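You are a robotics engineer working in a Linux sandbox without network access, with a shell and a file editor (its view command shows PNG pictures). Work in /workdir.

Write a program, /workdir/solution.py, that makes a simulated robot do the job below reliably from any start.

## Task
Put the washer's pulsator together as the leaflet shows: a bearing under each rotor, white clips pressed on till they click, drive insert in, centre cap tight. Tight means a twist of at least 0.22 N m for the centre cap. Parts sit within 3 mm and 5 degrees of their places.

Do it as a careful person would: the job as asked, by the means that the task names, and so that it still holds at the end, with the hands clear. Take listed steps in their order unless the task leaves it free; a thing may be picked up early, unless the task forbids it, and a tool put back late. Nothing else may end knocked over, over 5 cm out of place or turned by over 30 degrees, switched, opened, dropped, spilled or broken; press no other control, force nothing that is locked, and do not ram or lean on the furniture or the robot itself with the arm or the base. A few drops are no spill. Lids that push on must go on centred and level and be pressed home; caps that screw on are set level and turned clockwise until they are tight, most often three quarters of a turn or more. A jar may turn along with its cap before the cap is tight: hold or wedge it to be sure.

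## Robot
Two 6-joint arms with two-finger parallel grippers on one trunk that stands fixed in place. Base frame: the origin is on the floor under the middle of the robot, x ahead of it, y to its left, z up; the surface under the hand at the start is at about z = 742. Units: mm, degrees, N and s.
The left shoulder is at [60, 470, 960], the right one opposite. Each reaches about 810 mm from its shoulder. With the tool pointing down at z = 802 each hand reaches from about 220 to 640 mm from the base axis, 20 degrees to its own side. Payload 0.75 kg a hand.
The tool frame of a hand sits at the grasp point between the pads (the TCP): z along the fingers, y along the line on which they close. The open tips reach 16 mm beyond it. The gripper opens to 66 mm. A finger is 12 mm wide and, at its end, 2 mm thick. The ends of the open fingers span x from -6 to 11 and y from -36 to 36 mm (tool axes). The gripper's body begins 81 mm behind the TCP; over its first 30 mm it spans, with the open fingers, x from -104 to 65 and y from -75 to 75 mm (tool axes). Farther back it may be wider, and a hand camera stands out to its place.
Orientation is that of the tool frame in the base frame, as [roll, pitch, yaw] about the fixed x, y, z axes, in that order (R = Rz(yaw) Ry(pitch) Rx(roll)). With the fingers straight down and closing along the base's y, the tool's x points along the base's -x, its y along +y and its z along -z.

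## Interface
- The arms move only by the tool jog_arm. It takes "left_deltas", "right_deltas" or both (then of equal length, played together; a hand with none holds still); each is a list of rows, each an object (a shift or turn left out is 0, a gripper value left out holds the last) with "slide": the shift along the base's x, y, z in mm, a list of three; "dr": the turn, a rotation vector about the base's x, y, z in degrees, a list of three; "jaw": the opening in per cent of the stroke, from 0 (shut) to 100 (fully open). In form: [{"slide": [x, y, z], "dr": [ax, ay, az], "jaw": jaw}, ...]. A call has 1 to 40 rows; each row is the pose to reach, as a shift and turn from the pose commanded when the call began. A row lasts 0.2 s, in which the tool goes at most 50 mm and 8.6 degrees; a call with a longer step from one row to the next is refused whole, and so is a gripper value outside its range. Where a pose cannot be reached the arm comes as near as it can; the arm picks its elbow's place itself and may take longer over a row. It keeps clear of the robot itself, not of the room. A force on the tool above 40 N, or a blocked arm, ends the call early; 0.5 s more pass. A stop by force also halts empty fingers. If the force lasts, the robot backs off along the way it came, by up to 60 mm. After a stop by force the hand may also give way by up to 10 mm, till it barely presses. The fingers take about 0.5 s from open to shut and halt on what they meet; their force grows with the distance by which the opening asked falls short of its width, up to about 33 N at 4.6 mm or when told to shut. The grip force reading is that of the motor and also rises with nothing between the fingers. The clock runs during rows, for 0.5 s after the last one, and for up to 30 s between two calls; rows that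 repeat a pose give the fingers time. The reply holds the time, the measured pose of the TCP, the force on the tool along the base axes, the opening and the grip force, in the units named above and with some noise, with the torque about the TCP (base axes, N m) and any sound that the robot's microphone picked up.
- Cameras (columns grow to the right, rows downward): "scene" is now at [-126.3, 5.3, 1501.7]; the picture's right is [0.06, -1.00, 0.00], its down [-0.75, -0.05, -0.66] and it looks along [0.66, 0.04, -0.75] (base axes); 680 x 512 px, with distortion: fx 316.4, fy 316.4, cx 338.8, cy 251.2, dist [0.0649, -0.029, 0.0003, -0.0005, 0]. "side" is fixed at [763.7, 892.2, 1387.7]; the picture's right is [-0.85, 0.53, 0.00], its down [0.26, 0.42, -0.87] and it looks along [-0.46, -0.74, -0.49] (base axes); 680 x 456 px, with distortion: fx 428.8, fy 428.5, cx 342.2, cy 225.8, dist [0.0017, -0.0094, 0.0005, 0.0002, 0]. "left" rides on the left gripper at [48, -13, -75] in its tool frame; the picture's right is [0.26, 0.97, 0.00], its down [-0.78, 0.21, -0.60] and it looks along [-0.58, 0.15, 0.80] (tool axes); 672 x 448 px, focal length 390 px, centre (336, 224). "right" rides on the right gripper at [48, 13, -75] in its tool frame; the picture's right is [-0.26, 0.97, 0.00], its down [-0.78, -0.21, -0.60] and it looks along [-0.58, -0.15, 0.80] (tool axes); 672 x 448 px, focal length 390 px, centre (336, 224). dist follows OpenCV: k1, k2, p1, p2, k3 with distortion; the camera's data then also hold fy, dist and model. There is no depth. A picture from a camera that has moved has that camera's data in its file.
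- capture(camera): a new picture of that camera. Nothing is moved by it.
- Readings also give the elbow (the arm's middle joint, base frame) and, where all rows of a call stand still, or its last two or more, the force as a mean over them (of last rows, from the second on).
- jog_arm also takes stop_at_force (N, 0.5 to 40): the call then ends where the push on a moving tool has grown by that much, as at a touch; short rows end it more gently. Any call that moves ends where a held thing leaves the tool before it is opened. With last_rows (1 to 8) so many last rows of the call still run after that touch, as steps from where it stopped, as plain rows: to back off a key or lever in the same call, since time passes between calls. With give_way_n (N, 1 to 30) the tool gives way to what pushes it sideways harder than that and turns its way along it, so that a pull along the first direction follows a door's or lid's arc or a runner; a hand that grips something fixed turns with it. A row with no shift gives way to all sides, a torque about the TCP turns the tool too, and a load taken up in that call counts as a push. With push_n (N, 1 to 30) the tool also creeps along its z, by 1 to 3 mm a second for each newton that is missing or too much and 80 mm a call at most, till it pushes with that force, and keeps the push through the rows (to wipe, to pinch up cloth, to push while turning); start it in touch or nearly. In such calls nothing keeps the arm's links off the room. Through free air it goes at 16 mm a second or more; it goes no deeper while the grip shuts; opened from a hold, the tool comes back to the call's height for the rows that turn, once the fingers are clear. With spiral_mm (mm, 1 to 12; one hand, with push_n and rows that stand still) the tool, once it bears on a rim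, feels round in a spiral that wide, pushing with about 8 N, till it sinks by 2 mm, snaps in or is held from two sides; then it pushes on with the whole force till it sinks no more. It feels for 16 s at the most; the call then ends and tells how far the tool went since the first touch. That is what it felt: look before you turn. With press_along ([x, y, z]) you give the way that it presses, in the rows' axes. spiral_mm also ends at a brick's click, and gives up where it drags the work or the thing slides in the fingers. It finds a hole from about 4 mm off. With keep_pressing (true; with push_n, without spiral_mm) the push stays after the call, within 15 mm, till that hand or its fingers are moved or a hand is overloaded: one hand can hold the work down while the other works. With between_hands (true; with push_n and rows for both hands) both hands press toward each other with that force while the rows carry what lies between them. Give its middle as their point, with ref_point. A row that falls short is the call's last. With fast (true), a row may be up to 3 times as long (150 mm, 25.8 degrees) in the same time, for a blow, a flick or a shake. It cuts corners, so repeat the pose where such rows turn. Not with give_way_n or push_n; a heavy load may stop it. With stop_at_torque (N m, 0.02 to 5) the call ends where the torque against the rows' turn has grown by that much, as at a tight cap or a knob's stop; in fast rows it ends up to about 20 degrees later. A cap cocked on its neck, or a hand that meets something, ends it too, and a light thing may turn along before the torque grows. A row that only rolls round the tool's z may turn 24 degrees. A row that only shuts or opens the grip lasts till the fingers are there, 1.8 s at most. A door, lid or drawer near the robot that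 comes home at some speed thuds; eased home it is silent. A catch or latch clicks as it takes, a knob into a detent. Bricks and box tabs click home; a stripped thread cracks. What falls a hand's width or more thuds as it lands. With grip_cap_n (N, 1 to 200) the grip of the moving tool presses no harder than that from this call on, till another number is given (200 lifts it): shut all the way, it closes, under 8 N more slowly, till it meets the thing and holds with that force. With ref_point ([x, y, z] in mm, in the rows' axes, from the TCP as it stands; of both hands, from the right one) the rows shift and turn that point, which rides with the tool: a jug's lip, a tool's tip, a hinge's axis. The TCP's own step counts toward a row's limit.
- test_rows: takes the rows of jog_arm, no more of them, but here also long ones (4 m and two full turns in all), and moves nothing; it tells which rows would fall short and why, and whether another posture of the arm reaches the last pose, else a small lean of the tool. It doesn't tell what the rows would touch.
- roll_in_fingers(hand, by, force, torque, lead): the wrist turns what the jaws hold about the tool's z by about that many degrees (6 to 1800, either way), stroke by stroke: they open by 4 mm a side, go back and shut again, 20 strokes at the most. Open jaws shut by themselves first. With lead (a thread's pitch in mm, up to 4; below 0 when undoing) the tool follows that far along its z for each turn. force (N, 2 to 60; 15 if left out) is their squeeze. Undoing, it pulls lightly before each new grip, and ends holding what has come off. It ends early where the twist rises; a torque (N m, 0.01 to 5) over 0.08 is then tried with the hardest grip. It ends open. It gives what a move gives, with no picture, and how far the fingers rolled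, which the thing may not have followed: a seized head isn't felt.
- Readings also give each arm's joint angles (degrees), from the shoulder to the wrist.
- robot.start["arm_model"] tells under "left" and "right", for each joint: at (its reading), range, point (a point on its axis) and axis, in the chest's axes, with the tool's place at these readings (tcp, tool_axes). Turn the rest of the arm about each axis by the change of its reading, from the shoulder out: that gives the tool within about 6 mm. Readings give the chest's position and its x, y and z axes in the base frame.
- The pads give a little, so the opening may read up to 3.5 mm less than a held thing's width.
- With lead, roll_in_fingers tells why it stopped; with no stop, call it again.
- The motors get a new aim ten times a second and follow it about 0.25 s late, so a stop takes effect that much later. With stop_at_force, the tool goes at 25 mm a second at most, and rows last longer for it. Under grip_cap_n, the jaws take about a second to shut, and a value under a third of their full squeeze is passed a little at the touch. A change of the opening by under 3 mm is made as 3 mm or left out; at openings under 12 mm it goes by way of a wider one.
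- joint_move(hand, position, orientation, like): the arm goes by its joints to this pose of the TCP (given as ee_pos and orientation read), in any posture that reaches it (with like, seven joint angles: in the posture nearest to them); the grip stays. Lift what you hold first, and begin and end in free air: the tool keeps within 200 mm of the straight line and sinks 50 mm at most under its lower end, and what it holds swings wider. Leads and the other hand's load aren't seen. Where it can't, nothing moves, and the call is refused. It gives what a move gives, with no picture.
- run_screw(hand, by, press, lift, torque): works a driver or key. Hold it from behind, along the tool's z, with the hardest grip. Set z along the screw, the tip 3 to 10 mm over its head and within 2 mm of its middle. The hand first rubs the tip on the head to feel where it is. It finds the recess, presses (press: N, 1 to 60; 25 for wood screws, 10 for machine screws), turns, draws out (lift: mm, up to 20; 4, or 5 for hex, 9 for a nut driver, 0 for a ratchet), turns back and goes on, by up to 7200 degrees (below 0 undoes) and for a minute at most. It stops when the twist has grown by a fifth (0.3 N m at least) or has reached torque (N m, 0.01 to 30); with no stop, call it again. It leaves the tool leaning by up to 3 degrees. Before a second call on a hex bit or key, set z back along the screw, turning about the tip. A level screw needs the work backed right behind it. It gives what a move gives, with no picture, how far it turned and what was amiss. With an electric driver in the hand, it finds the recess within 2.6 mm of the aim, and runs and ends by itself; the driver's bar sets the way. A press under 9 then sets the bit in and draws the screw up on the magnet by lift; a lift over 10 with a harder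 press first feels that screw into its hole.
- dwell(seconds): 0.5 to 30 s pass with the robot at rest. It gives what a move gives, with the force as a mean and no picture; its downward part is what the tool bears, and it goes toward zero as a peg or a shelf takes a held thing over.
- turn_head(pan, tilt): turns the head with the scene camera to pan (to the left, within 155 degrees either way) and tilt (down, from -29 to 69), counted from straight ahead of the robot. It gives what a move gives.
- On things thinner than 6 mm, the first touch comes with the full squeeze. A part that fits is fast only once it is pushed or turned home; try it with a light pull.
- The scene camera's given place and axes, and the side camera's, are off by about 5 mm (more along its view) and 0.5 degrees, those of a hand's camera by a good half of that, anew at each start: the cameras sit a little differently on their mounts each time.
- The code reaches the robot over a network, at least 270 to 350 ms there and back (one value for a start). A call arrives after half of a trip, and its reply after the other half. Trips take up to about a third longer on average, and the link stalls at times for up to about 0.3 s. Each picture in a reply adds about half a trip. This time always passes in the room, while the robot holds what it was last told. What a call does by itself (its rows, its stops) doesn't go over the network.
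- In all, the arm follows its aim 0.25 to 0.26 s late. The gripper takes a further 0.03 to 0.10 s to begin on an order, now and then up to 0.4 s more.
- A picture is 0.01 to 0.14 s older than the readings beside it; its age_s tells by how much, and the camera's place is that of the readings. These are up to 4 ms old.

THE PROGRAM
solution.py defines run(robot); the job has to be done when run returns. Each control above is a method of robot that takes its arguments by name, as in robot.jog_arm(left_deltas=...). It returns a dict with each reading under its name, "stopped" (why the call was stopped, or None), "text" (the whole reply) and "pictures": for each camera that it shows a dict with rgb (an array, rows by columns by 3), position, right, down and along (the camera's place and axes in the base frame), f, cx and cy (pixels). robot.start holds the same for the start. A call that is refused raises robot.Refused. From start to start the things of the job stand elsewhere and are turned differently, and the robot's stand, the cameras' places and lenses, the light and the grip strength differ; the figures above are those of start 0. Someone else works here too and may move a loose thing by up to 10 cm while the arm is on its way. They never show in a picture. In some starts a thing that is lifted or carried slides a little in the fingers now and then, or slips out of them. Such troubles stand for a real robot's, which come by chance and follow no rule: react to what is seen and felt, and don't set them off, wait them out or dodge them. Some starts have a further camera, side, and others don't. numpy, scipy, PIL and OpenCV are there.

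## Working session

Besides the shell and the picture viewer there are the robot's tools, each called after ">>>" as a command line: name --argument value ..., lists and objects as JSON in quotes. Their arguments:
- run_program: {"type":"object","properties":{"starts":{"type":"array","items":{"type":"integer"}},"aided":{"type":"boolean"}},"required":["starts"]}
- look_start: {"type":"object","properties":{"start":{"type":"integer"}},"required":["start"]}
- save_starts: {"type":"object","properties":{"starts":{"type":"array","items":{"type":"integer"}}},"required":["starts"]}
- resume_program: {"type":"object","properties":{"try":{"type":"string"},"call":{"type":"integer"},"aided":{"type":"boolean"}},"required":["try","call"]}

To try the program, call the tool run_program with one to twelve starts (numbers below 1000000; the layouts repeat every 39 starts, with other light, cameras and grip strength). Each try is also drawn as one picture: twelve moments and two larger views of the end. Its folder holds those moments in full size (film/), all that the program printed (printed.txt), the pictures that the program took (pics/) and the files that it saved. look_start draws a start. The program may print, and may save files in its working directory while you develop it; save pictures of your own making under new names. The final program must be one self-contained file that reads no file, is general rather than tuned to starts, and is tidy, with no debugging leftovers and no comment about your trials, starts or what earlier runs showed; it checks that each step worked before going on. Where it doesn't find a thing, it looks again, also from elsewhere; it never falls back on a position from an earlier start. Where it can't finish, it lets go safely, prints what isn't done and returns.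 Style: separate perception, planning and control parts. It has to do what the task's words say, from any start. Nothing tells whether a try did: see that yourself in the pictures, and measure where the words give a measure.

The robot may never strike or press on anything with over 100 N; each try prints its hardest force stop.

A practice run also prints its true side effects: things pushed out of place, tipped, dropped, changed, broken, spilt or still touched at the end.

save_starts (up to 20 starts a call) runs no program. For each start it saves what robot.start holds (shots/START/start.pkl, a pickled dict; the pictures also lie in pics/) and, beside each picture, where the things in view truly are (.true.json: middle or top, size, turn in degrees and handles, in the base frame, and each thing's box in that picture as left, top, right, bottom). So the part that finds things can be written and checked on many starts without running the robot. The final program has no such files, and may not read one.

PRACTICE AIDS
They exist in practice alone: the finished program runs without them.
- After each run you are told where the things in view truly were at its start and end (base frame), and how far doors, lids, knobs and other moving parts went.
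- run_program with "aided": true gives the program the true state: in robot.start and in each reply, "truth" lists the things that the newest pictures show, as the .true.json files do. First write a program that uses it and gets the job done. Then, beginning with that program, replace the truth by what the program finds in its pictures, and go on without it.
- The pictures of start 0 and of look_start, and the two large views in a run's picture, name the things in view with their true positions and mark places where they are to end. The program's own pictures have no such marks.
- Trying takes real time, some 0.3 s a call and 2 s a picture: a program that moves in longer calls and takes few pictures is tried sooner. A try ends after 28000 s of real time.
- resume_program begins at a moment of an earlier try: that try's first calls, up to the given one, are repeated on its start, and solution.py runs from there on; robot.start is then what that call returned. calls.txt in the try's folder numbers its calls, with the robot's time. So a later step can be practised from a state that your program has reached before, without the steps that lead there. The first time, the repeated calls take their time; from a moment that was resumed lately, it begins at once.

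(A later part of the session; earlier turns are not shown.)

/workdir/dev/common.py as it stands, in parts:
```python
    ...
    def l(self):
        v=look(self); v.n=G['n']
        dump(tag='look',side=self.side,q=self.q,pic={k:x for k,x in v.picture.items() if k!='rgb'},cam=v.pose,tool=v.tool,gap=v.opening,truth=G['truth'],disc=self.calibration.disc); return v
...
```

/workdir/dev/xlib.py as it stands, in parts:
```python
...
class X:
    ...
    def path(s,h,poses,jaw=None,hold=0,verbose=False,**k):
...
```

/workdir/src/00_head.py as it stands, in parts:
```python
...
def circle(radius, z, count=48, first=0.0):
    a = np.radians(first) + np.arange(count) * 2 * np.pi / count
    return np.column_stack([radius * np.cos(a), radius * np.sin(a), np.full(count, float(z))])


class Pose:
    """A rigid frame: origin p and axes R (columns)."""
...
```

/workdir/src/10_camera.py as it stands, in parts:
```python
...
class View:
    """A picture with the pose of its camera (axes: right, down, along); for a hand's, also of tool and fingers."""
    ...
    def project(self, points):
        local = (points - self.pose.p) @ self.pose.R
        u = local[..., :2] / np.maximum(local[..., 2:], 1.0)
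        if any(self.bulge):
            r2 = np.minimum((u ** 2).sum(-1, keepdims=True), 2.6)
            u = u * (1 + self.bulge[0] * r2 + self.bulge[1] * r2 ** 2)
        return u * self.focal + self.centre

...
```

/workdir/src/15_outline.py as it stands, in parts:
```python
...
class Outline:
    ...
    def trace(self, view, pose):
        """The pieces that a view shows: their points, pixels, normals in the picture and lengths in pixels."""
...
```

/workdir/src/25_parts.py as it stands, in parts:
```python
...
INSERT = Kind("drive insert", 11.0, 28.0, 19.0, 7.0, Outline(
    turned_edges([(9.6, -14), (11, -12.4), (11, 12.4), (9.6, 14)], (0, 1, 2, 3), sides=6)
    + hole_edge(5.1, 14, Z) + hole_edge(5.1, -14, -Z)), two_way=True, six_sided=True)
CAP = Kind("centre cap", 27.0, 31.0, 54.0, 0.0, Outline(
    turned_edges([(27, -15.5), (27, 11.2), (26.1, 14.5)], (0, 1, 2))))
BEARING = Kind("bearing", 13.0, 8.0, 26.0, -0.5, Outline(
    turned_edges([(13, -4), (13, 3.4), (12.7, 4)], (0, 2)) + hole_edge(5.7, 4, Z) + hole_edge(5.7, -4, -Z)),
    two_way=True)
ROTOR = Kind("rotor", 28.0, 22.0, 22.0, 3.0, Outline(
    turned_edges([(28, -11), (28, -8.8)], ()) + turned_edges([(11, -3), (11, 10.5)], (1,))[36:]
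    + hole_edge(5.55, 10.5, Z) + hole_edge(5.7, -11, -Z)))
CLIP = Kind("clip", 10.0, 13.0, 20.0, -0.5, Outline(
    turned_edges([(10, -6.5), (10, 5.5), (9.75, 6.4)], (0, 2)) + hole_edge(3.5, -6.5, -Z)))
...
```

```bash
cd /workdir && tail -n +17 runs/014_start11/log.txt | cut -c1-220
```

```text
  32 ['rotor bearing', 'small rotor', 'rotor bearing', 'small rotor', 'rotor bearing', 'small rotor', 'drive insert', 'rotor clip', 'rotor clip', 'rotor clip', 'centre cap']
  32 true disc [473.  66. 778.]
  32 ===== drive insert right 0.53 lean -35.0
  34 seen [ 0.77 -0.22  0.79] [0.79]
  38 at grip miss [3.44 2.07 2.8 ] [ 0.44 -0.63  0.35] F [0.25 0.81 1.82] T [-0.08  0.08 -0.11] gap 33.0
  39 seen [0.03 0.06 0.19] [0.8]
  40 shut miss [3.64 1.88 2.79] [ 0.41 -0.69  0.33] F [0.37 0.9  1.81] T [-0.02  0.08 -0.04] gap 18.0
  40 held [-1.62  0.   -2.59 -0.77  0.25 -0.33]
  41 inhand [-0.14  0.02 -0.06] [0.33 0.36 0.01] [0.74] at [  31.11 -363.46  -12.92] ([528.0, -294.0, 764.0], -72.0, 0, [750.0, 778.0])
  43 inhand [-0.04 -0.05 -0.16] [0.02 0.01 0.12] [0.78] at [  25.53 -367.21    9.5 ] ([523.0, -298.0, 787.0], -72.0, 1, [773.0, 801.0])
  46 inhand [-0.01 -0.09 -0.02] [-0.35  0.24 -0.14] [0.69] at [-0.67  0.32 37.72] ([472.0, 67.0, 814.0], 34.0, 0, [800.0, 829.0])
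  46 sight [-0.06 -0.1  -0.07] [-0.04  0.08  0.06]
  47 above part [-0.26 -0.62 19.87] lag [-0.14 -0.51 -1.76] F [0.83 1.   1.65] T [-0.09  0.1   0.02] 18.0
  48 above part [ 0.11 -1.24 15.98] lag [ 0.16 -1.2  -2.72] F [2.36 2.48 1.22] T [-0.13  0.08  0.04] 18.0
  49 above part [ 0.42 -0.93 14.81] lag [ 0.43 -0.91 -0.9 ] F [0.79 1.49 1.59] T [-0.05  0.01  0.06] 18.0
  50 above part [ 0.19 -1.43 12.77] lag [ 0.26 -1.38 -0.92] F [-0.66 -0.73  1.59] T [-0.11  0.11  0.03] 18.0
  51 in part [ 0.31 -1.02 10.99] lag [ 0.34 -0.98  0.29] F [-0.13 -0.18  1.9 ] T [-0.14  0.11  0.04] 18.0
  52 in part [-0.2  -0.39  7.79] lag [-0.21 -0.39  0.1 ] F [-0.7  -0.81  1.77] T [-0.07  0.12  0.1 ] 18.0
  53 in part [-0.87 -0.5   3.54] lag [-0.81 -0.49 -1.12] F [-3.31 -2.87  1.64] T [-0.09  0.06  0.06] 18.0
  54 in part [-0.54 -0.18  0.77] lag [-0.54 -0.18 -0.91] F [-0.58 -0.73  1.52] T [ 0.   -0.06 -0.03] 18.0
  55 in part [-0.87 -0.3  -0.67] lag [-0.83 -0.29  0.67] F [-2.38 -2.48  2.5 ] T [-0.09  0.09  0.02] 18.0
  56 in part [-0.29  0.48 -0.59] lag [-0.37  0.43  3.69] F [-1.1  -1.62  3.35] T [-0.14  0.11  0.05] 18.0
  57 in part [ 0.06  1.11 -0.85] lag [-0.09  1.02  6.39] F [-0.71 -1.    5.64] T [-0.18  0.12  0.04] 18.0
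  58 inhand [ 0.   -0.    0.05] [ 0.08 -0.04  0.17] [0.75] at [ 0.39  0.97 13.34] ([473.0, 67.0, 790.0], 34.0, 1, [776.0, 804.0])
  60 press 5 part [-1.58 -0.07 -0.78] lag [-1.78 -1.1  -0.02] F [ 8.37  8.36 -1.03] T [ 0.16 -0.21 -0.1 ] 18.0
  61 press 10 part [-2.23 -1.44 -0.44] lag [-2.24 -2.52  0.34] F [12.39 13.58  0.56] T [ 0.29 -0.32 -0.08] 18.0
  66 sight [-0.62 -0.69 -0.21] [-0.04  0.12  0.07]
  66 left at [-0.3  -0.15 -0.91] [0.75] ([472.0, 65.0, 790.0], 34.0, 0, [776.0, 804.0])
  66 ===== centre cap right 0.44 lean -35.0
  69 seen [ 1.03 -0.12  0.29] [0.94]
  73 at grip miss [ 0.52  0.69 -0.31] [0.06 0.09 0.23] F [-6.96 -3.8   2.22] T [-0.02  0.08 -0.02] gap 66.0
  74 seen [-0.12  0.02 -0.57] [0.88]
  75 shut miss [1.33 0.35 0.12] [-0.06 -0.21  0.15] F [-6.2  -3.61  1.93] T [ 0.09 -0.01  0.03] gap 52.0
  75 held [ 0.65  0.54 -0.73  0.2  -0.09 -0.15]
  76 inhand [ 0.97 -0.39  0.06] [ 0.32 -0.78  0.05] [0.89] at [ 115.27 -361.49  -11.94] ([612.0, -287.0, 766.0], 65.0, 0, [750.0, 781.0])
  78 inhand [ 0.73 -0.38  0.38] [0.52 0.26 0.04] [0.92] at [ 114.31 -362.03   14.58] ([611.0, -287.0, 792.0], 65.0, 0, [776.0, 808.0])
  81 inhand [ 0.13 -0.23  0.22] [-1.31  0.14  0.05] [0.84] at [ 0.96  0.29 54.2 ] ([473.0, 67.0, 831.0], 174.0, 1, [815.0, 847.0])
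  81 sight [-0.41 -0.75 -0.04] [0.01 0.09 0.01]
  82 above part [ 0.71 -0.39 35.56] lag [ 0.7  -0.37  0.5 ] F [ 7.76  8.78 -2.22] T [-0.15  0.1   0.06] 52.0
  83 above part [-0.3  -1.61 28.02] lag [-0.19 -1.56 -3.92] F [-1.05 -1.51  1.58] T [ 0.06 -0.13 -0.05] 52.0
  84 above part [-1.15 -2.08 24.71] lag [-0.94 -2.06 -4.15] F [-5.79 -6.58  1.35] T [ 0.02 -0.06 -0.03] 52.0
  85 above part [-0.77 -2.04 23.62] lag [-0.57 -1.98 -3.25] F [-7.14 -7.97  0.6 ] T [ 0.06 -0.11 -0.01] 52.0
  86 in part [-0.13 -1.19 21.71] lag [ 0.01 -1.08 -2.15] F [-7.37 -7.61  0.65] T [ 0.06 -0.07 -0.01] 52.0
  87 in part [-0.48 -1.7  18.43] lag [-0.26 -1.58 -2.37] F [-6.52 -7.09  0.92] T [-0.09  0.05  0.01] 52.0
  88 in part [-0.15 -1.08 17.4 ] lag [-0.   -0.98 -0.46] F [-3.16 -3.47  1.42] T [-0.11  0.11  0.05] 52.0
  89 in part [-0.62 -1.7  12.71] lag [-0.38 -1.58 -2.08] F [-5.28 -6.43  1.29] T [-0.14  0.12  0.01] 52.0
  90 in part [ 0.35 -0.79 12.43] lag [ 0.45 -0.67  0.54] F [-1.96 -2.94  1.83] T [-0.12  0.09  0.05] 52.0
  91 in part [ 0.67 -0.1  11.69] lag [0.71 0.02 2.76] F [-2.06 -2.68  2.66] T [-0.13  0.12  0.08] 52.0
  92 in part [ 1.    0.32 11.23] lag [0.99 0.43 5.26] F [-5.06 -7.04  5.58] T [-0.15  0.15  0.06] 52.0
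  93 inhand [-0.08 -0.16  0.06] [-1.11  0.4   0.08] [0.88] at [ 0.76 -0.63 27.29] ([474.0, 66.0, 804.0], 173.0, 1, [788.0, 820.0])
  98 sight [ 0.4   0.36 -0.11] [-0.04  0.1   0.13]
  98 left at [-0.01 -0.85 14.78] [0.3] ([477.0, 70.0, 803.0], 172.0, 8, [782.0, 824.0])
  98 turn plan (11.5, 45, 165, 90)
 103 shut miss [-0.14  0.02 -1.01] [ 0.02  0.36 -0.19] F [-1.17 -1.05  1.86] T [-0.04  0.16  0.02] gap 51.7
 104 turn 10 miss [-0.73 -0.28 -1.14] [-0.04  0.37 -0.14] F [ 9.8   8.74 -1.59] T [0.11 0.26 0.11] gap 51.7
 105 turn 20 miss [-0.85 -0.78 -1.31] [-0.13  0.52 -0.36] F [ 9.97  9.83 -2.17] T [-0.11  0.24  0.08] gap 51.7
 106 turn 30 miss [-1.26 -0.57 -1.28] [-0.1   0.58 -0.29] F [10.19  9.83 -2.73] T [0.01 0.21 0.02] gap 51.7
 107 turn 40 miss [-1.18 -0.69 -1.3 ] [-0.18  0.66 -0.02] F [12.65 13.4  -3.74] T [0.01 0.22 0.07] gap 51.7
 108 turn 50 miss [-1.38 -1.06 -1.15] [-0.18  0.7  -0.4 ] F [ 7.1   8.61 -5.76] T [0.43 0.06 0.09] gap 51.7
 109 turn 60 miss [-1.33 -0.64 -1.22] [ 0.04  0.66 -0.55] F [-3.79 -6.38  6.33] T [0.53 0.1  0.12] gap 51.7
 110 turn 70 miss [-1.6  -0.49 -1.19] [ 0.28  0.33 -0.7 ] F [-3.48 -6.31  6.21] T [0.57 0.29 0.13] gap 51.7
 111 turn 80 miss [-1.67 -0.32 -1.55] [ 0.26  0.35 -0.18] F [-5.02 -8.37  6.81] T [0.43 0.13 0.12] gap 51.7
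 112 turn 90 miss [-1.84 -0.13 -1.28] [ 0.35  0.45 -0.38] F [-5.13 -9.86  5.1 ] T [ 0.54 -0.05  0.13] gap 51.7
 113 ([472.0, 65.0, 800.0], 85.0, 0, [785.0, 816.0])
 117 shut miss [-0.62 -0.19 -1.08] [-0.08 -0.06  0.24] F [-10.29  -8.34   1.59] T [-0.04 -0.18 -0.13] gap 51.7
 118 turn 100 miss [-0.53 -0.27 -1.13] [-0.08 -0.06  0.35] F [10.37 10.23 -1.62] T [-0.2   0.04  0.14] gap 51.7
 119 turn 110 miss [-0.88 -0.2  -1.39] [-0.15  0.02  0.14] F [11.29 11.51 -3.14] T [ 0.12 -0.03  0.11] gap 51.7
 120 turn 120 miss [-1.   -0.27 -1.36] [-0.04  0.04 -0.05] F [11.5  13.1  -3.84] T [-0.09  0.11  0.03] gap 51.7
 121 turn 130 miss [-0.95 -0.12 -1.51] [-0.34  0.27  0.07] F [11.86 13.23 -3.89] T [ 0.11 -0.02  0.04] gap 51.7
 122 turn 140 miss [-1.22 -0.54 -1.42] [-0.47  0.49 -0.17] F [ 7.01  8.91 -6.23] T [0.11 0.13 0.06] gap 51.7
 123 turn 150 miss [-1.08 -0.31 -1.41] [-0.14  0.4  -0.2 ] F [-1.87 -3.83  5.17] T [0.28 0.18 0.06] gap 51.7
 124 turn 160 miss [-0.87 -0.58 -1.48] [ 0.04  0.11 -0.14] F [-1.82 -3.92  4.67] T [0.29 0.13 0.13] gap 51.7
 125 turn 170 miss [-1.22 -0.29 -1.43] [-0.1   0.22 -0.24] F [-3.71 -7.4   5.32] T [0.3  0.17 0.09] gap 51.7
 126 turn 180 miss [-1.06 -0.47 -1.37] [-0.13  0.2   0.05] F [-4.55 -8.42  5.56] T [0.22 0.04 0.16] gap 51.7
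 127 ([472.0, 65.0, 800.0], -6.0, 0, [784.0, 815.0])
 131 shut miss [-0.45 -0.1  -0.33] [-0.04  0.17  0.06] F [-5.21 -4.03  1.4 ] T [-0.13  0.01 -0.04] gap 51.7
 132 turn 190 miss [-0.95 -0.19 -0.7 ] [-0.17  0.13 -0.33] F [11.05  9.94 -1.56] T [-0.04  0.3   0.08] gap 51.7
 133 turn 200 miss [-0.91 -0.32 -0.54] [ 0.02  0.14 -0.17] F [10.7  11.   -2.54] T [-0.07  0.22  0.11] gap 51.7
 134 turn 210 miss [-1.41 -0.3  -0.72] [ 0.    0.14 -0.12] F [11.02 11.47 -2.76] T [-0.03  0.29  0.09] gap 51.7
 135 turn 220 miss [-1.13 -0.62 -0.66] [-0.28  0.27  0.03] F [10.13 11.2  -2.81] T [0.15 0.08 0.04] gap 51.7
 136 turn 230 miss [-1.38 -0.86 -0.67] [-0.46  0.56 -0.07] F [ 6.58  8.46 -6.71] T [0.1  0.13 0.01] gap 51.7
 137 turn 240 miss [-1.16 -0.48 -0.58] [-0.09  0.29 -0.22] F [-2.89 -4.58  5.98] T [0.2  0.17 0.1 ] gap 51.7
 138 turn 250 miss [-1.08 -0.4  -0.4 ] [ 0.01  0.31 -0.36] F [-4.22 -6.66  5.96] T [ 0.39 -0.09  0.07] gap 51.7
 139 turn 260 miss [-0.8  -0.49 -0.48] [ 0.01  0.35 -0.22] F [ -6.32 -10.04   6.79] T [ 0.49 -0.02  0.1 ] gap 51.7
 140 turn 270 miss [-0.89 -0.6  -0.51] [ 0.1   0.26 -0.17] F [-4.03 -8.64  5.15] T [0.45 0.06 0.16] gap 51.7
 141 ([472.0, 65.0, 799.0], -96.0, 0, [783.0, 815.0])
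 145 shut miss [-0.22  0.52 -0.41] [-0.15  0.14  0.38] F [-8.34 -6.49  2.06] T [ 0.25 -0.07 -0.1 ] gap 51.7
 146 turn 280 miss [-0.76 -0.1  -0.65] [ 0.03  0.07 -0.07] F [11.22 10.78 -1.79] T [-0.15  0.13  0.11] gap 51.7
 147 turn 290 miss [-0.92 -0.01 -0.79] [-0.09  0.08 -0.21] F [11.32 11.98 -2.92] T [-0.11  0.27  0.12] gap 51.7
 148 turn 300 miss [-1.1  -0.13 -0.87] [-0.01  0.18  0.26] F [10.42 11.56 -3.07] T [-0.13  0.12  0.07] gap 51.7
 149 turn 310 miss [-1.13 -0.27 -0.97] [-0.25  0.28  0.18] F [10.83 12.37 -3.3 ] T [ 0.18 -0.03  0.04] gap 51.7
 150 turn 320 miss [-1.28 -0.88 -0.94] [-0.47  0.47 -0.3 ] F [ 6.19  7.85 -6.43] T [ 0.4  -0.03  0.01] gap 51.7
 151 turn 330 miss [-1.07 -0.71 -0.94] [-0.31  0.47 -0.33] F [-2.75 -4.78  5.09] T [0.43 0.11 0.09] gap 51.7
 152 turn 340 miss [-1.02 -0.7  -0.81] [-0.06  0.28 -0.06] F [-1.87 -4.1   4.48] T [0.3  0.22 0.09] gap 51.7
 153 turn 350 miss [-1.04 -0.88 -0.59] [-0.09  0.26 -0.09] F [-3.62 -7.08  4.93] T [ 0.5  -0.07  0.16] gap 51.7
 154 turn 360 miss [-0.94 -1.09 -0.89] [ 0.01  0.31 -0.38] F [ -4.76 -10.01   5.52] T [ 0.52 -0.02  0.14] gap 51.7
 155 ([471.0, 64.0, 798.0], 174.0, 0, [783.0, 814.0])
 159 shut miss [-0.87  0.47 -0.33] [-0.05  0.09  0.11] F [-9.89 -7.5   1.83] T [ 0.   -0.16 -0.11] gap 51.7
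 160 turn 370 miss [-1.    0.08 -0.56] [ 0.1   0.01 -0.14] F [11.31 11.49 -2.19] T [-0.22  0.1   0.08] gap 51.7
 161 turn 380 miss [-1.11 -0.   -0.62] [-0.14  0.08 -0.17] F [10.92 11.77 -3.16] T [0.12 0.19 0.11] gap 51.7
 162 turn 390 miss [-1.49 -0.06 -0.39] [-0.27  0.14 -0.03] F [11.07 12.48 -4.33] T [0.18 0.12 0.  ] gap 51.7
 163 turn 400 miss [-1.15 -0.49 -0.75] [-0.28  0.16  0.01] F [11.21 12.73 -3.21] T [0.13 0.07 0.07] gap 51.7
 164 turn 410 miss [-1.16 -0.79 -0.58] [-0.45  0.22  0.16] F [ 8.1   9.98 -6.97] T [ 0.29 -0.02  0.08] gap 51.7
 165 turn 420 miss [-0.97 -0.87 -0.4 ] [-0.22  0.2   0.09] F [ 0.05 -0.58  4.  ] T [0.16 0.16 0.12] gap 51.7
 166 turn 430 miss [-0.87 -0.85 -0.56] [-0.09  0.07 -0.07] F [-2.09 -4.59  5.02] T [0.23 0.25 0.12] gap 51.7
 167 turn 440 miss [-1.   -0.94 -0.52] [-0.03  0.09 -0.11] F [-2.33 -5.39  4.77] T [0.32 0.2  0.14] gap 51.7
 168 turn 450 miss [-0.53 -1.35 -0.45] [-0.04  0.15  0.08] F [-4.36 -8.92  5.59] T [0.31 0.04 0.14] gap 51.7
 169 ([471.0, 64.0, 798.0], 83.0, 0, [782.0, 813.0])
 173 shut miss [-0.67 -0.54 -0.24] [-0.16 -0.    0.3 ] F [-8.64 -6.46  2.06] T [ 0.21 -0.13 -0.13] gap 51.7
 174 turn 460 miss [-0.98 -0.82 -0.38] [-0.04 -0.06  0.05] F [ 9.51  8.57 -1.19] T [-0.2   0.16  0.13] gap 51.7
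 175 turn 470 miss [-0.99 -0.92 -0.77] [-0.27  0.08  0.22] F [ 7.81  6.45 -1.4 ] T [0.13 0.15 0.12] gap 51.7
 176 turn 480 miss [-1.27 -0.83 -0.6 ] [-0.3   0.08  0.55] F [ 8.61  8.16 -2.66] T [0.11 0.02 0.1 ] gap 51.7
 177 turn 490 miss [-1.19 -1.27 -0.63] [-0.56  0.16  0.48] F [ 9.95 10.54 -2.69] T [-0.16  0.09  0.07] gap 51.7
 178 turn 500 miss [-1.64 -1.29 -0.48] [-0.79  0.28  0.12] F [ 3.86  5.33 -5.8 ] T [ 0.28 -0.11  0.05] gap 51.7
 179 turn 510 miss [-1.41 -1.16 -0.49] [-0.6   0.21 -0.04] F [-2.73 -4.38  5.52] T [0.2  0.16 0.09] gap 51.7
 180 turn 520 miss [-1.35 -1.08 -0.53] [-0.45  0.22 -0.22] F [-4.11 -6.91  5.89] T [0.38 0.17 0.14] gap 51.7
 181 turn 530 miss [-1.3  -1.27 -0.52] [-0.35  0.3  -0.09] F [-5.75 -9.31  5.99] T [0.26 0.18 0.13] gap 51.7
 182 turn 540 miss [-0.9  -0.9  -0.72] [-0.27  0.39 -0.23] F [ -6.24 -10.94   5.99] T [ 0.33 -0.06  0.09] gap 51.7
 183 ([471.0, 64.0, 797.0], -7.0, 0, [782.0, 813.0])
 187 shut miss [-0.58 -0.15 -0.15] [-0.16 -0.25  0.38] F [-2.42 -2.71  1.82] T [-0.13  0.13  0.11] gap 51.7
 188 turn 550 miss [-0.69 -0.26 -0.1 ] [-0.39 -0.16  0.55] F [ 9.27  8.39 -1.7 ] T [0.02 0.01 0.15] gap 51.7
 189 turn 560 miss [-0.96 -1.   -0.3 ] [-0.5  -0.12  0.51] F [ 8.49  8.01 -2.1 ] T [0.09 0.   0.11] gap 51.7
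 190 turn 570 miss [-1.28 -0.76 -0.07] [-0.39 -0.16  0.32] F [ 8.36  8.34 -2.4 ] T [0.02 0.05 0.1 ] gap 51.7
 191 turn 580 miss [-1.36 -1.11 -0.49] [-0.45 -0.03  0.22] F [ 9.56 10.21 -2.02] T [-0.12  0.16  0.04] gap 51.7
 192 turn 590 miss [-1.55 -1.31 -0.12] [-0.71  0.26  0.14] F [ 3.9   5.4  -7.41] T [ 0.23 -0.08  0.03] gap 51.7
 193 turn 600 miss [-1.28 -1.1  -0.24] [-0.6   0.28 -0.  ] F [-3.64 -5.31  5.87] T [0.29 0.01 0.07] gap 51.7
 194 turn 610 miss [-1.21 -1.15 -0.3 ] [-0.34  0.12 -0.13] F [-5.65 -7.93  6.99] T [0.2  0.16 0.17] gap 51.7
 195 turn 620 miss [-1.24 -1.15 -0.17] [-0.24  0.19 -0.14] F [-5.16 -7.93  6.1 ] T [0.16 0.21 0.13] gap 51.7
 196 turn 630 miss [-0.81 -1.16  0.01] [-0.17  0.35 -0.21] F [ -6.15 -10.97   6.12] T [ 0.3  -0.08  0.16] gap 51.7
 197 ([471.0, 64.0, 796.0], -98.0, 0, [781.0, 812.0])
 201 shut miss [-0.85  0.69  0.54] [-0.2   0.05  0.27] F [-11.02  -9.16   2.36] T [ 0.25 -0.08 -0.14] gap 51.7
 202 turn 640 miss [-0.75  0.12  0.39] [-0.15 -0.09  0.23] F [ 9.22  8.95 -1.28] T [ 0.13 -0.01  0.15] gap 51.7
 203 turn 650 miss [-0.71  0.07  0.21] [-0.2  -0.18  0.37] F [ 9.12  8.84 -1.93] T [0.03 0.03 0.08] gap 51.7
 204 turn 660 miss [-1.02 -0.29  0.12] [-0.17 -0.17  0.27] F [10.21 11.33 -3.3 ] T [ 0.16 -0.01  0.06] gap 51.7
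 205 turn 670 miss [-1.24 -0.58  0.01] [-0.5  -0.01  0.28] F [10.73 11.83 -2.81] T [-0.11  0.11  0.09] gap 51.7
 206 turn 680 miss [-1.05 -0.72  0.37] [-0.59  0.16  0.32] F [ 6.6   9.43 -8.29] T [0.2  0.01 0.05] gap 51.7
 207 turn 690 miss [-0.54 -0.94  0.26] [-0.47  0.08  0.  ] F [-0.62 -2.72  5.04] T [ 0.37 -0.02  0.09] gap 51.7
 208 turn 700 miss [-0.54 -0.96  0.19] [-0.31  0.04  0.14] F [-1.38 -4.03  5.38] T [0.27 0.19 0.12] gap 51.7
 209 turn 710 miss [-0.54 -1.05  0.34] [-0.26  0.08 -0.19] F [-4.16 -7.89  6.52] T [0.36 0.24 0.11] gap 51.7
 210 turn 720 miss [-0.38 -1.43  0.11] [-0.07  0.09 -0.27] F [-4.95 -9.92  6.6 ] T [0.23 0.11 0.16] gap 51.7
 211 ([471.0, 64.0, 796.0], 172.0, 0, [780.0, 811.0])
 215 shut miss [-0.79  0.47 -0.27] [0.08 0.04 0.2 ] F [-4.25 -4.15  4.06] T [ 0.05  0.07 -0.04] gap 51.7
 216 turn 730 miss [-1.05 -0.29 -0.29] [-0.17 -0.12  0.3 ] F [11.31 11.39 -2.58] T [0.11 0.03 0.13] gap 51.7
 217 turn 740 miss [-1.2  -0.23 -0.11] [-0.18 -0.11  0.45] F [10.24 10.46 -2.5 ] T [-0.04  0.11  0.08] gap 51.7
 218 turn 750 miss [-1.3  -0.4  -0.29] [-0.14 -0.07  0.32] F [10.6  11.9  -4.09] T [ 0.13 -0.04  0.06] gap 51.7
 219 turn 760 miss [-0.89 -0.29 -0.44] [-0.47  0.08  0.08] F [11.89 12.83 -3.42] T [0.12 0.09 0.07] gap 51.7
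 220 turn 770 miss [-1.13 -1.21 -0.29] [-0.61  0.21 -0.19] F [ 7.87 10.57 -6.92] T [0.24 0.04 0.07] gap 51.7
 221 turn 780 miss [-0.66 -1.03 -0.13] [-0.18  0.04 -0.03] F [-1.17 -2.77  4.92] T [0.27 0.17 0.08] gap 51.7
 222 turn 790 miss [-0.67 -1.06 -0.27] [-0.09  0.11 -0.12] F [-0.91 -3.36  4.53] T [0.3  0.14 0.07] gap 51.7
 223 turn 800 miss [-0.66 -1.29 -0.33] [-0.24  0.47 -0.19] F [-4.65 -8.49  5.83] T [0.41 0.   0.1 ] gap 51.7
 224 turn 810 miss [-0.36 -1.77 -0.36] [-0.11  0.23 -0.25] F [-4.59 -9.33  5.62] T [ 0.22 -0.05  0.13] gap 51.7
 225 ([471.0, 63.0, 795.0], 82.0, 0, [780.0, 811.0])
 229 shut miss [-1.09 -0.06  0.35] [-0.14 -0.24  0.28] F [-5.9  -4.35  1.02] T [-0.17  0.19  0.15] gap 51.7
 230 turn 820 miss [-1.24 -0.69  0.38] [-0.13 -0.09  0.18] F [10.12  9.74 -1.64] T [-0.12  0.06  0.12] gap 51.7
 231 turn 830 miss [-0.71 -0.35  0.24] [-0.11  0.    0.46] F [ 9.39  9.1  -1.84] T [-0.02  0.12  0.12] gap 51.7
 232 turn 840 miss [-0.5  -0.5   0.19] [-0.07  0.04  0.14] F [ 9.62  9.78 -2.34] T [-0.07  0.14  0.12] gap 51.7
 233 turn 850 miss [-1.26 -0.7   0.22] [-0.44  0.21  0.02] F [10.94 11.53 -2.71] T [-0.1   0.21  0.05] gap 51.7
 234 turn 860 miss [-1.22 -1.1   0.16] [-0.59  0.42 -0.08] F [ 6.37  7.76 -6.21] T [0.27 0.08 0.07] gap 51.7
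 235 turn 870 miss [-0.71 -1.24  0.34] [-0.13  0.16 -0.05] F [-2.45 -4.47  6.41] T [0.21 0.09 0.11] gap 51.7
 236 turn 880 miss [-0.67 -1.56  0.3 ] [-0.21  0.25 -0.27] F [-1.98 -4.66  5.08] T [0.41 0.04 0.14] gap 51.7
 237 turn 890 miss [-0.73 -1.53  0.23] [-0.07  0.17 -0.44] F [-4.35 -7.61  6.37] T [0.36 0.21 0.12] gap 51.7
 238 turn 900 miss [-0.36 -1.76  0.31] [-0.06  0.23 -0.21] F [ -5.95 -10.48   6.4 ] T [ 0.35 -0.12  0.1 ] gap 51.7
 239 ([471.0, 63.0, 795.0], -8.0, 0, [779.0, 810.0])
 247 sight [-2.41 -3.43 -0.71] [0.12 0.05 0.07]
 247 left at [ 2.72  1.42 12.79] [0.08] ([471.0, 63.0, 795.0], -8.0, 0, [779.0, 810.0])
 247 ===== bearing left 0.0 lean -10.0
 250 seen [-1.95 -2.83  0.79] [0.95]
 254 at grip miss [-0.02 -0.34 -0.18] [-0.04  0.05  0.09] F [ 0.92 -1.11  2.02] T [0.04 0.11 0.05] gap 40.0
 255 seen [-0.13 -0.22  0.27] [0.86]
 256 shut miss [ 0.27  0.19 -0.19] [ 0.15 -0.04 -0.07] F [ 1.3  -1.36  2.56] T [0.03 0.12 0.02] gap 25.0
 256 held [ 0.14  0.    0.46 -0.12 -0.1   0.07]
 257 inhand [ 0.36 -0.12 -1.55] [-3.74 -2.73  0.01] [0.79] at [-11.55 212.41 -20.44] ([447.0, 278.0, 758.0], -86.0, 0, [754.0, 762.0])
 259 inhand [ 0.5  -0.01 -1.5 ] [-4.26 -3.32  0.03] [0.78] at [-11.32 212.74   4.58] ([447.0, 278.0, 783.0], -86.0, 0, [779.0, 787.0])
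 261 inhand [-0.54 -0.19  0.27] [0.32 0.5  0.  ] [0.89] at [-44.14  76.92  51.59] ([424.0, 140.0, 830.0], -26.0, 5, [824.0, 836.0])
 261 sight [-2.49 -2.87 -0.13] [-0.01  0.08 -0.02]
 262 above part [-0.05  0.87 42.15] lag [-0.04  0.81 -2.88] F [ 2.2  -0.72  1.42] T [ 0.08  0.07 -0.08] 25.0
 263 above part [-0.03  0.65 41.04] lag [-0.04  0.62 -0.99] F [ 1.96 -1.21  1.07] T [ 0.16  0.07 -0.08] 25.0
 264 above part [-0.83 -0.36 37.5 ] lag [-0.79 -0.4  -1.51] F [ 0.33 -0.15  1.26] T [0.1  0.08 0.02] 25.0
 265 above part [-0.83 -0.36 37.5 ] lag [-0.79 -0.4   0.49] F [-1.85  1.2   1.31] T [ 0.04 -0.01 -0.02] 25.0
 266 in part [-0.22 -1.1  35.27] lag [-0.17 -1.07  1.28] F [ 0.25 -0.13  1.46] T [ 0.14  0.06 -0.03] 25.0
 267 in part [ 0.2  -1.05 32.76] lag [ 0.23 -0.96  1.78] F [ 1.27 -0.65  1.71] T [0.11 0.06 0.  ] 25.0
 268 in part [ 0.   -0.91 29.57] lag [ 0.03 -0.86  1.59] F [ 0.91 -0.3   1.74] T [ 0.11  0.13 -0.03] 25.0
 269 in part [ 0.1  -1.25 28.45] lag [ 0.15 -1.16  3.47] F [1.24 0.56 4.83] T [ 0.12  0.15 -0.02] 25.0
 270 in part [ 0.84 -1.12 27.65] lag [ 0.85 -0.95  5.68] F [0.36 2.1  6.98] T [ 0.12  0.18 -0.05] 25.0
 271 inhand [-0.22 -0.13  0.75] [-0.14  1.41 -0.02] [0.93] at [-45.9   72.37  32.46] ([422.0, 135.0, 810.0], -26.0, 5, [805.0, 815.0])
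 276 sight [-2.24 -2.79  0.09] [0.06 0.07 0.02]
 276 left at [-43.27  75.4   28.46] [0.97] ([422.0, 135.0, 810.0], -26.0, 4, [805.0, 815.0])
 276 ===== rotor left 0.98 lean -15.0
 278 seen [-2.3  -2.6   2.02] [0.92]
 282 at grip miss [-0.63 -0.24 -0.66] [-0.01  0.28 -0.1 ] F [ 0.88 -0.59  2.14] T [-0.01  0.05  0.01] gap 36.0
 283 seen [-0.37  0.03  0.  ] [0.88]
 284 shut miss [-0.55 -0.13 -0.66] [ 0.02  0.28 -0.11] F [ 0.59 -0.25  1.78] T [-0.02  0.02  0.05] gap 21.1
 284 held [-0.01  0.    0.65  0.21 -0.13  0.11]
 285 inhand [ 0.08 -0.16 -0.04] [ 0.05  0.26 -0.07] [0.85] at [ 30.14 372.23 -15.  ] ([479.0, 439.0, 761.0], -91.0, 0, [750.0, 772.0])
 287 inhand [ 0.06 -0.07  0.15] [ 0.33 -0.08 -0.01] [0.84] at [ 30.95 372.43  11.42] ([479.0, 440.0, 787.0], -91.0, 0, [776.0, 798.0])
 289 inhand [ 0.06 -0.09 -0.58] [-0.2   0.39  0.04] [0.85] at [-43.05  76.49  58.27] ([425.0, 140.0, 834.0], -146.0, 0, [823.0, 846.0])
 289 sight [-2.19 -3.31  0.23] [-0.03  0.05  0.01]
 290 above part [ 0.69  0.8  44.63] lag [ 0.73  0.9  -0.33] F [ 0.92 -0.47  1.76] T [0.06 0.1  0.03] 21.1
 291 above part [ 0.26  0.68 41.05] lag [ 0.34  0.71 -0.92] F [-0.55  0.75  1.61] T [0.05 0.11 0.08] 21.1
 292 above part [ 0.39 -0.56 39.64] lag [ 0.37 -0.5   0.64] F [ 1.16 -1.23  1.71] T [ 0.08  0.09 -0.01] 21.1
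 293 above part [-0.09 -0.23 38.44] lag [-0.12 -0.2   1.44] F [ 0.56 -0.93  3.23] T [0.13 0.13 0.02] 21.1
 294 in part [-0.18 -0.5  37.43] lag [-0.22 -0.47  3.43] F [-0.25 -0.78  7.74] T [0.2  0.16 0.07] 21.1
 295 in part [ 0.07 -0.73 37.03] lag [ 0.   -0.67  6.02] F [-1.28 -0.57 10.54] T [0.24 0.21 0.04] 21.1
 296 inhand [-0.06 -0.    0.1 ] [ 0.03  0.47 -0.09] [0.87] at [-46.04  72.42  48.34] ([422.0, 136.0, 825.0], -146.0, 0, [813.0, 836.0])
 301 sight [-1.77 -3.06  0.52] [-0.05  0.03  0.02]
 301 left at [-43.84  76.04  37.03] [0.92] ([422.0, 136.0, 825.0], -146.0, 0, [813.0, 836.0])
```

```bash
cd /workdir
cat dev/load.py dev/mosaic.py; cat > dev/rd.py <<'E'
import pickle,glob,sys
from load import *
def records(run):
    f=open(f'/workdir/runs/{run}/D.pkl','rb'); out=[]
    while 1:
        try: out.append(pickle.load(f))
        except EOFError: return out
def P(t): return Pose(*t)
def view_of(run,d):
    fs=glob.glob(f"/workdir/runs/{run}/pics/{d['n']+1:03d}_{d['side']}.png")
    rgb=cv2.imread(fs[0])[...,::-1].copy()
    v=View({**d['pic'],'rgb':rgb},P(d['cam']),P(d['tool']),d['gap']); v.n=d['n']; v.truth=d.get('truth'); v.disc=P(d['disc']) if d['disc'] else None; return v
KINDS={k.name:k for k in (INSERT,CAP,BEARING,ROTOR,CLIP)}
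def crop(v,items,size=160,out=420,at=None,text=''):
    c=v.project(items[0][1].p) if at is None else np.array(at,float); s=out/size
    M=np.float32([[s,0,out/2-s*c[0]],[0,s,out/2-s*c[1]]]); im=cv2.warpAffine(v.rgb,M,(out,out),flags=cv2.INTER_CUBIC)
    for (k,ps),col in zip(items,[(255,0,0),(0,255,0),(0,0,255)]*9):
        for p in k.outline.trace(v,ps)[1]: cv2.circle(im,tuple(np.round((p-c)*s+out/2).astype(int).tolist()),1,col,-1)
    cv2.putText(im,f'{v.n} {text}',(3,14),0,.45,(255,255,0),1); return im
def sheet(ims,name,cols=3):
    ims=list(ims)
    while len(ims)%cols: ims.append(ims[0]*0)
    cv2.imwrite(f'/workdir/tmp/{name}.png',np.vstack([np.hstack(ims[i:i+cols]) for i in range(0,len(ims),cols)])[...,::-1])
E
cd dev && python - <<'E'
from rd import *
ims=[]
for run in ('014_start11','014_start4'):
    R=records(run); L={d['n']:d for d in R if d['tag']=='look'}
    for d in [d for d in R if d['tag']=='fit' and d['kind']=='bearing']:
        v=view_of(run,L[d['n']]); ims.append(crop(v,[(KINDS[d['kind']],P(d['pose']))],text=d['what'],out=320))
sheet(ims,'a',4)
E
grep -A24 "===== bearing" ../runs/014_start4/log.txt | cut -c1-150
```

```text
import glob as _g, warnings
for _f in sorted(_g.glob('/workdir/src/*.py')): exec(compile(open(_f).read(),_f,'exec'))
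np.set_printoptions(suppress=True,linewidth=200,precision=2)
from mosaic import mosaic
__all__=[k for k in globals() if not k.startswith('__')]
import sys,cv2,numpy as np
def mosaic(files,out,cols=3,scale=1.0,labels=None):
    ims=[]
    for i,f in enumerate(files):
        im=cv2.imread(f) if isinstance(f,str) else f.copy()
        if scale!=1: im=cv2.resize(im,None,fx=scale,fy=scale,interpolation=cv2.INTER_CUBIC if scale>1 else cv2.INTER_AREA)
        lab=labels[i] if labels else (f[-28:] if isinstance(f,str) else '')
        cv2.putText(im,lab,(3,14),0,0.45,(0,0,0),3);cv2.putText(im,lab,(3,14),0,0.45,(0,255,255),1)
        ims.append(im)
    h=max(i.shape[0] for i in ims);w=max(i.shape[1] for i in ims)
    rows=(len(ims)+cols-1)//cols
    M=np.zeros((rows*h,cols*w,3),np.uint8)
    for k,i in enumerate(ims): M[(k//cols)*h:(k//cols)*h+i.shape[0],(k%cols)*w:(k%cols)*w+i.shape[1]]=i
    cv2.imwrite(out,M)
if __name__=='__main__':
    mosaic(sys.argv[4:],sys.argv[1],int(sys.argv[2]),float(sys.argv[3]))
 239 ===== bearing left 0.0 lean -10.0
 242 seen [ 0.05 -1.14  1.3 ] [0.95]
 246 at grip miss [0.02 0.71 0.62] [-0.05 -0.2  -0.1 ] F [ 1.35 -1.52  2.17] T [0.06 0.15 0.04] gap 40.1
 247 seen [ 0.25 -0.29  0.43] [0.86]
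 248 shut miss [-0.38  1.1   0.12] [ 0.05 -0.08  0.02] F [-3.16  1.95  3.44] T [-0.13 -0.16 -0.05] gap 25.0
 248 held [ 1.52  0.    0.31 -0.09 -0.02 -0.02]
 249 inhand [-0.09  0.62  0.27] [0.78 0.36 0.  ] [0.82] at [-100.97  213.79  -17.94] ([439.0, 232.0, 762.0], -102.0, 0, [758.0, 766.0])
 251 inhand [ 0.12  0.52 -0.96] [0.7  0.39 0.  ] [0.79] at [-99.77 212.09   3.99] ([440.0, 230.0, 785.0], -102.0, 0, [781.0, 789.0])
 253 inhand [ 0.14 -0.11 -0.  ] [-0.36  0.1   0.  ] [0.87] at [-43.01  74.82  54.01] ([467.0, 84.0, 835.0], 46.0, 1, [831.0, 839.0])
 253 sight [-1.05 -1.84  0.01] [ 0.06 -0.22  0.05]
 254 above part [ 0.4  -0.16 45.85] lag [ 0.43 -0.19  0.83] F [ 0.49 -0.12  1.96] T [ 0.1   0.16 -0.01] 24.7
 255 above part [ 1.14 -0.46 40.73] lag [ 1.02 -0.69 -1.26] F [ 1.07 -0.42  1.56] T [ 0.1   0.15 -0.02] 24.7
 256 above part [-1.   -0.6  36.74] lag [-1.07 -0.43 -2.25] F [ 2.81 -1.5   1.42] T [ 0.09  0.17 -0.02] 24.7
 257 above part [-0.89 -0.59 35.83] lag [-0.99 -0.43 -1.16] F [ 2.43 -1.51  1.85] T [ 0.14  0.16 -0.01] 24.7
 258 in part [-2.08 -0.31 33.27] lag [-2.    0.05 -0.74] F [-0.49  0.6   1.32] T [-0.08 -0.19  0.02] 24.7
 259 in part [-2.87 -0.22 30.77] lag [-2.7   0.24 -0.23] F [-4.77  3.77  0.9 ] T [0.09 0.03 0.03] 24.7
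 260 in part [-1.83 -0.57 29.57] lag [-1.82 -0.26  1.56] F [-2.64  2.07  2.33] T [0.15 0.11 0.01] 24.7
 261 in part [-0.61 -1.22 29.37] lag [-0.82 -1.07  4.35] F [-0.31 -0.34  4.05] T [ 0.14  0.15 -0.02] 24.7
 262 inhand [ 0.01  0.09 -0.26] [ 0.36 -0.2  -0.  ] [0.87] at [-45.36  72.59  33.03] ([464.0, 82.0, 814.0], 46.0, 1, [810.0, 819.0])
 267 no sighting
 267 left at [-44.23  71.3   31.45] [0.9] ([465.0, 82.0, 814.0], 46.0, 8, [807.0, 820.0])
 267 ===== rotor left 0.96 lean -10.0
 269 seen [-0.36 -1.69  2.64] [0.93]
 273 at grip miss [0.73 0.31 0.63] [-0.04  0.07  0.08] F [ 1.78 -0.66  2.16] T [ 0.09  0.16 -0.04] gap 35.5
 274 seen [ 0.19 -0.02  0.27] [0.87]Traceback (most recent call last):
  File "<stdin>", line 6, in <module>
  File "/workdir/dev/rd.py", line 11, in view_of
    rgb=cv2.imread(fs[0])[...,::-1].copy()
                   ~~^^^
IndexError: list index out of range
```

View /workdir/tmp/a.png

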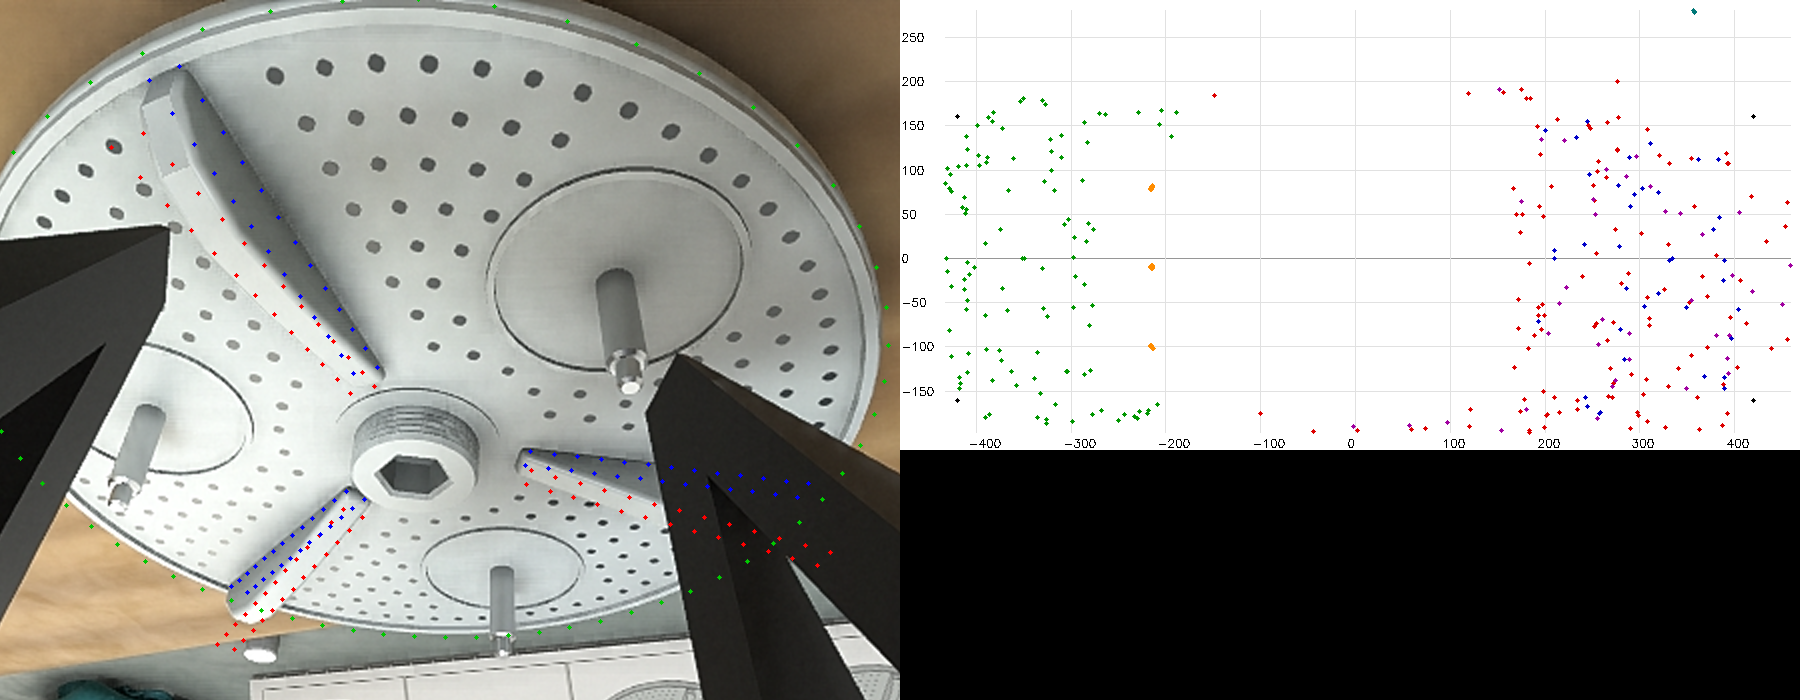

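```bash
cd /workdir && ls runs/014_start11/pics/*.png | xargs -n1 basename | tr '\n' ' '; echo; grep capture runs/014_start11/calls.txt | cut -d' ' -f1 | tr '\n' ' '
```

```text
000_left.png 000_right.png 000_scene.png 000_side.png 004_scene.png 007_left.png 009_left.png 012_left.png 014_left.png 017_left.png 021_left.png 023_left.png 028_right.png 030_right.png 033_right.png 036_right.png 039_right.png 042_right.png 044_right.png 048_right.png 054_right.png 056_right.png 059_right.png 063_right.png 077_right.png 087_right.png 091_right.png 097_right.png 099_right.png 101_right.png 105_right.png 118_right.png 124_right.png 141_right.png 157_right.png 173_right.png 189_right.png 204_right.png 219_right.png 235_right.png 250_right.png 265_right.png 280_right.png 289_right.png 292_left.png 297_left.png 299_left.png 302_left.png 304_left.png 314_left.png 319_left.png 322_left.png 327_left.png 329_left.png 331_left.png 333_left.png 340_left.png 346_left.png 
3 5 7 9 11 13 15 17 20 22 24 26 28 30 32 34 39 41 43 46 58 66 69 74 76 78 81 93 98 113 127 141 155 169 183 197 211 225 239 247 250 255 257 259 261 271 276 278 283 285 287 289 296 301 
```

```bash
cd /workdir && python - <<'E'
s=open('dev/rd.py').read()
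s=s.replace("""    fs=glob.glob(f"/workdir/runs/{run}/pics/{d['n']+1:03d}_{d['side']}.png")
    rgb=cv2.imread(fs[0])[...,::-1].copy()""","""    rgb=cv2.imread(pic_file(run,d['n']))[...,::-1].copy()""")
s=s.replace("def P(t)","""import functools,os
@functools.cache
def _files(run):
    fs=sorted((f for f in glob.glob(f'/workdir/runs/{run}/pics/*.png') if not os.path.basename(f).startswith('000')),key=lambda f:int(os.path.basename(f).split('_')[0]))
    ns=[int(l.split()[0]) for l in open(f'/workdir/runs/{run}/calls.txt') if 'capture' in l]
    assert len(fs)==len(ns),(len(fs),len(ns))
    return dict(zip(ns,fs))
def pic_file(run,n): return _files(run)[n]
def P(t)""")
open('dev/rd.py','w').write(s)
E
rm tmp/a.png; cd dev && python - <<'E'
from rd import *
ims=[]
for run in ('014_start11','014_start4'):
    R=records(run); L={d['n']:d for d in R if d['tag']=='look'}
    for d in [d for d in R if d['tag']=='fit' and d['kind']=='bearing']:
        v=view_of(run,L[d['n']]); ims.append(crop(v,[(KINDS[d['kind']],P(d['pose']))],text=d['what'],out=320))
sheet(ims,'a',4)
E
```

```text
(no output)
```

View /workdir/tmp/a.png

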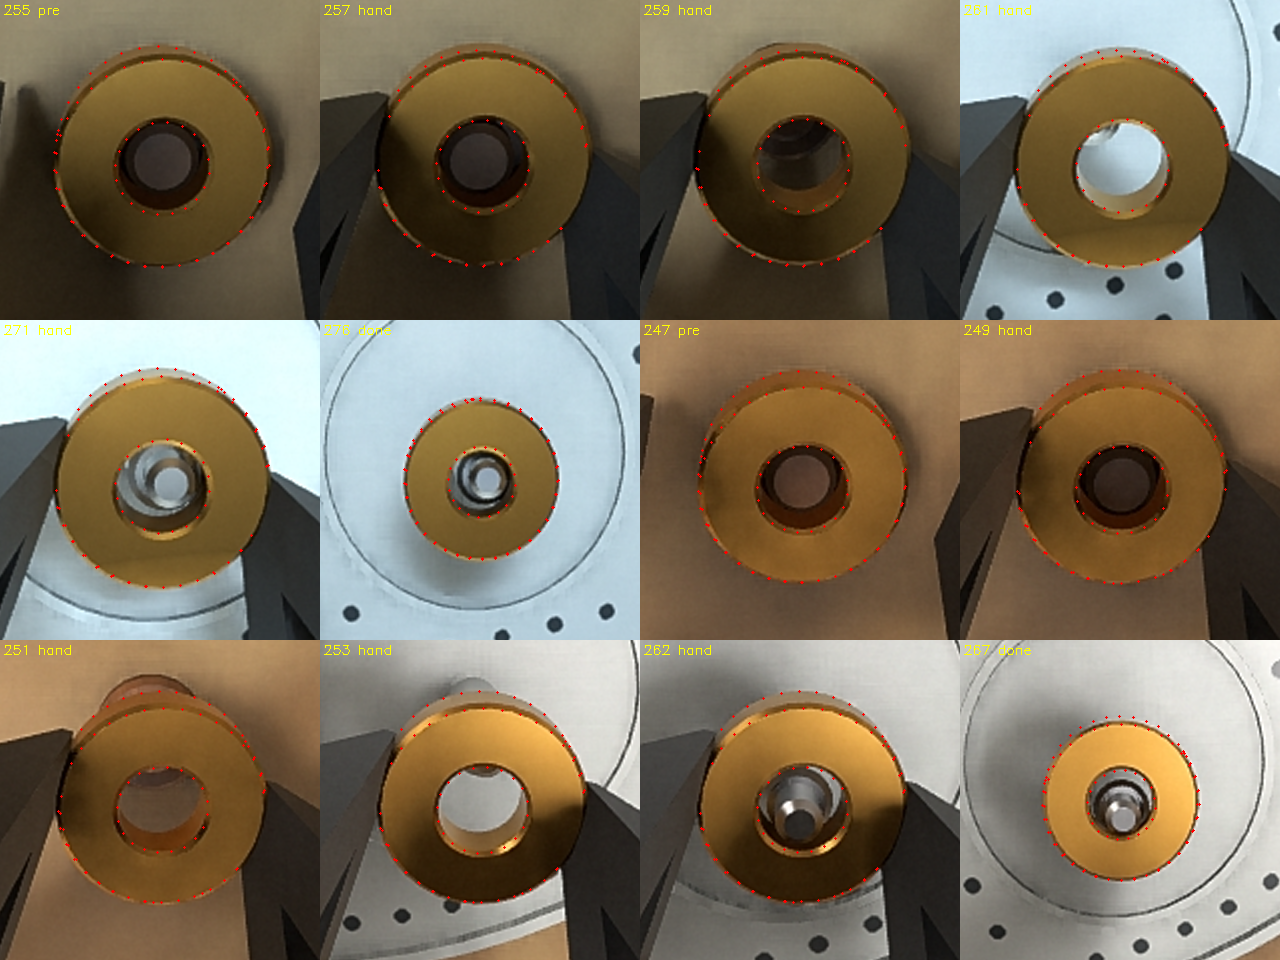

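```bash
cd /workdir/dev && python - <<'E'
from rd import *
ims=[]
for run in ('014_start11',):
    R=records(run); L={d['n']:d for d in R if d['tag']=='look'}
    for d in [d for d in R if d['tag']=='fit' and d['kind']!='bearing' and d['n'] in (39,46,58,66,74,81,98,247,283,289,296,301)]:
        v=view_of(run,L[d['n']]); ims.append(crop(v,[(KINDS[d['kind']],P(d['pose']))],size=180 if 'ins' in d['kind'] else 340,text=d['what'],out=380))
sheet(ims,'a',4)
E
```

```text
(no output)
```

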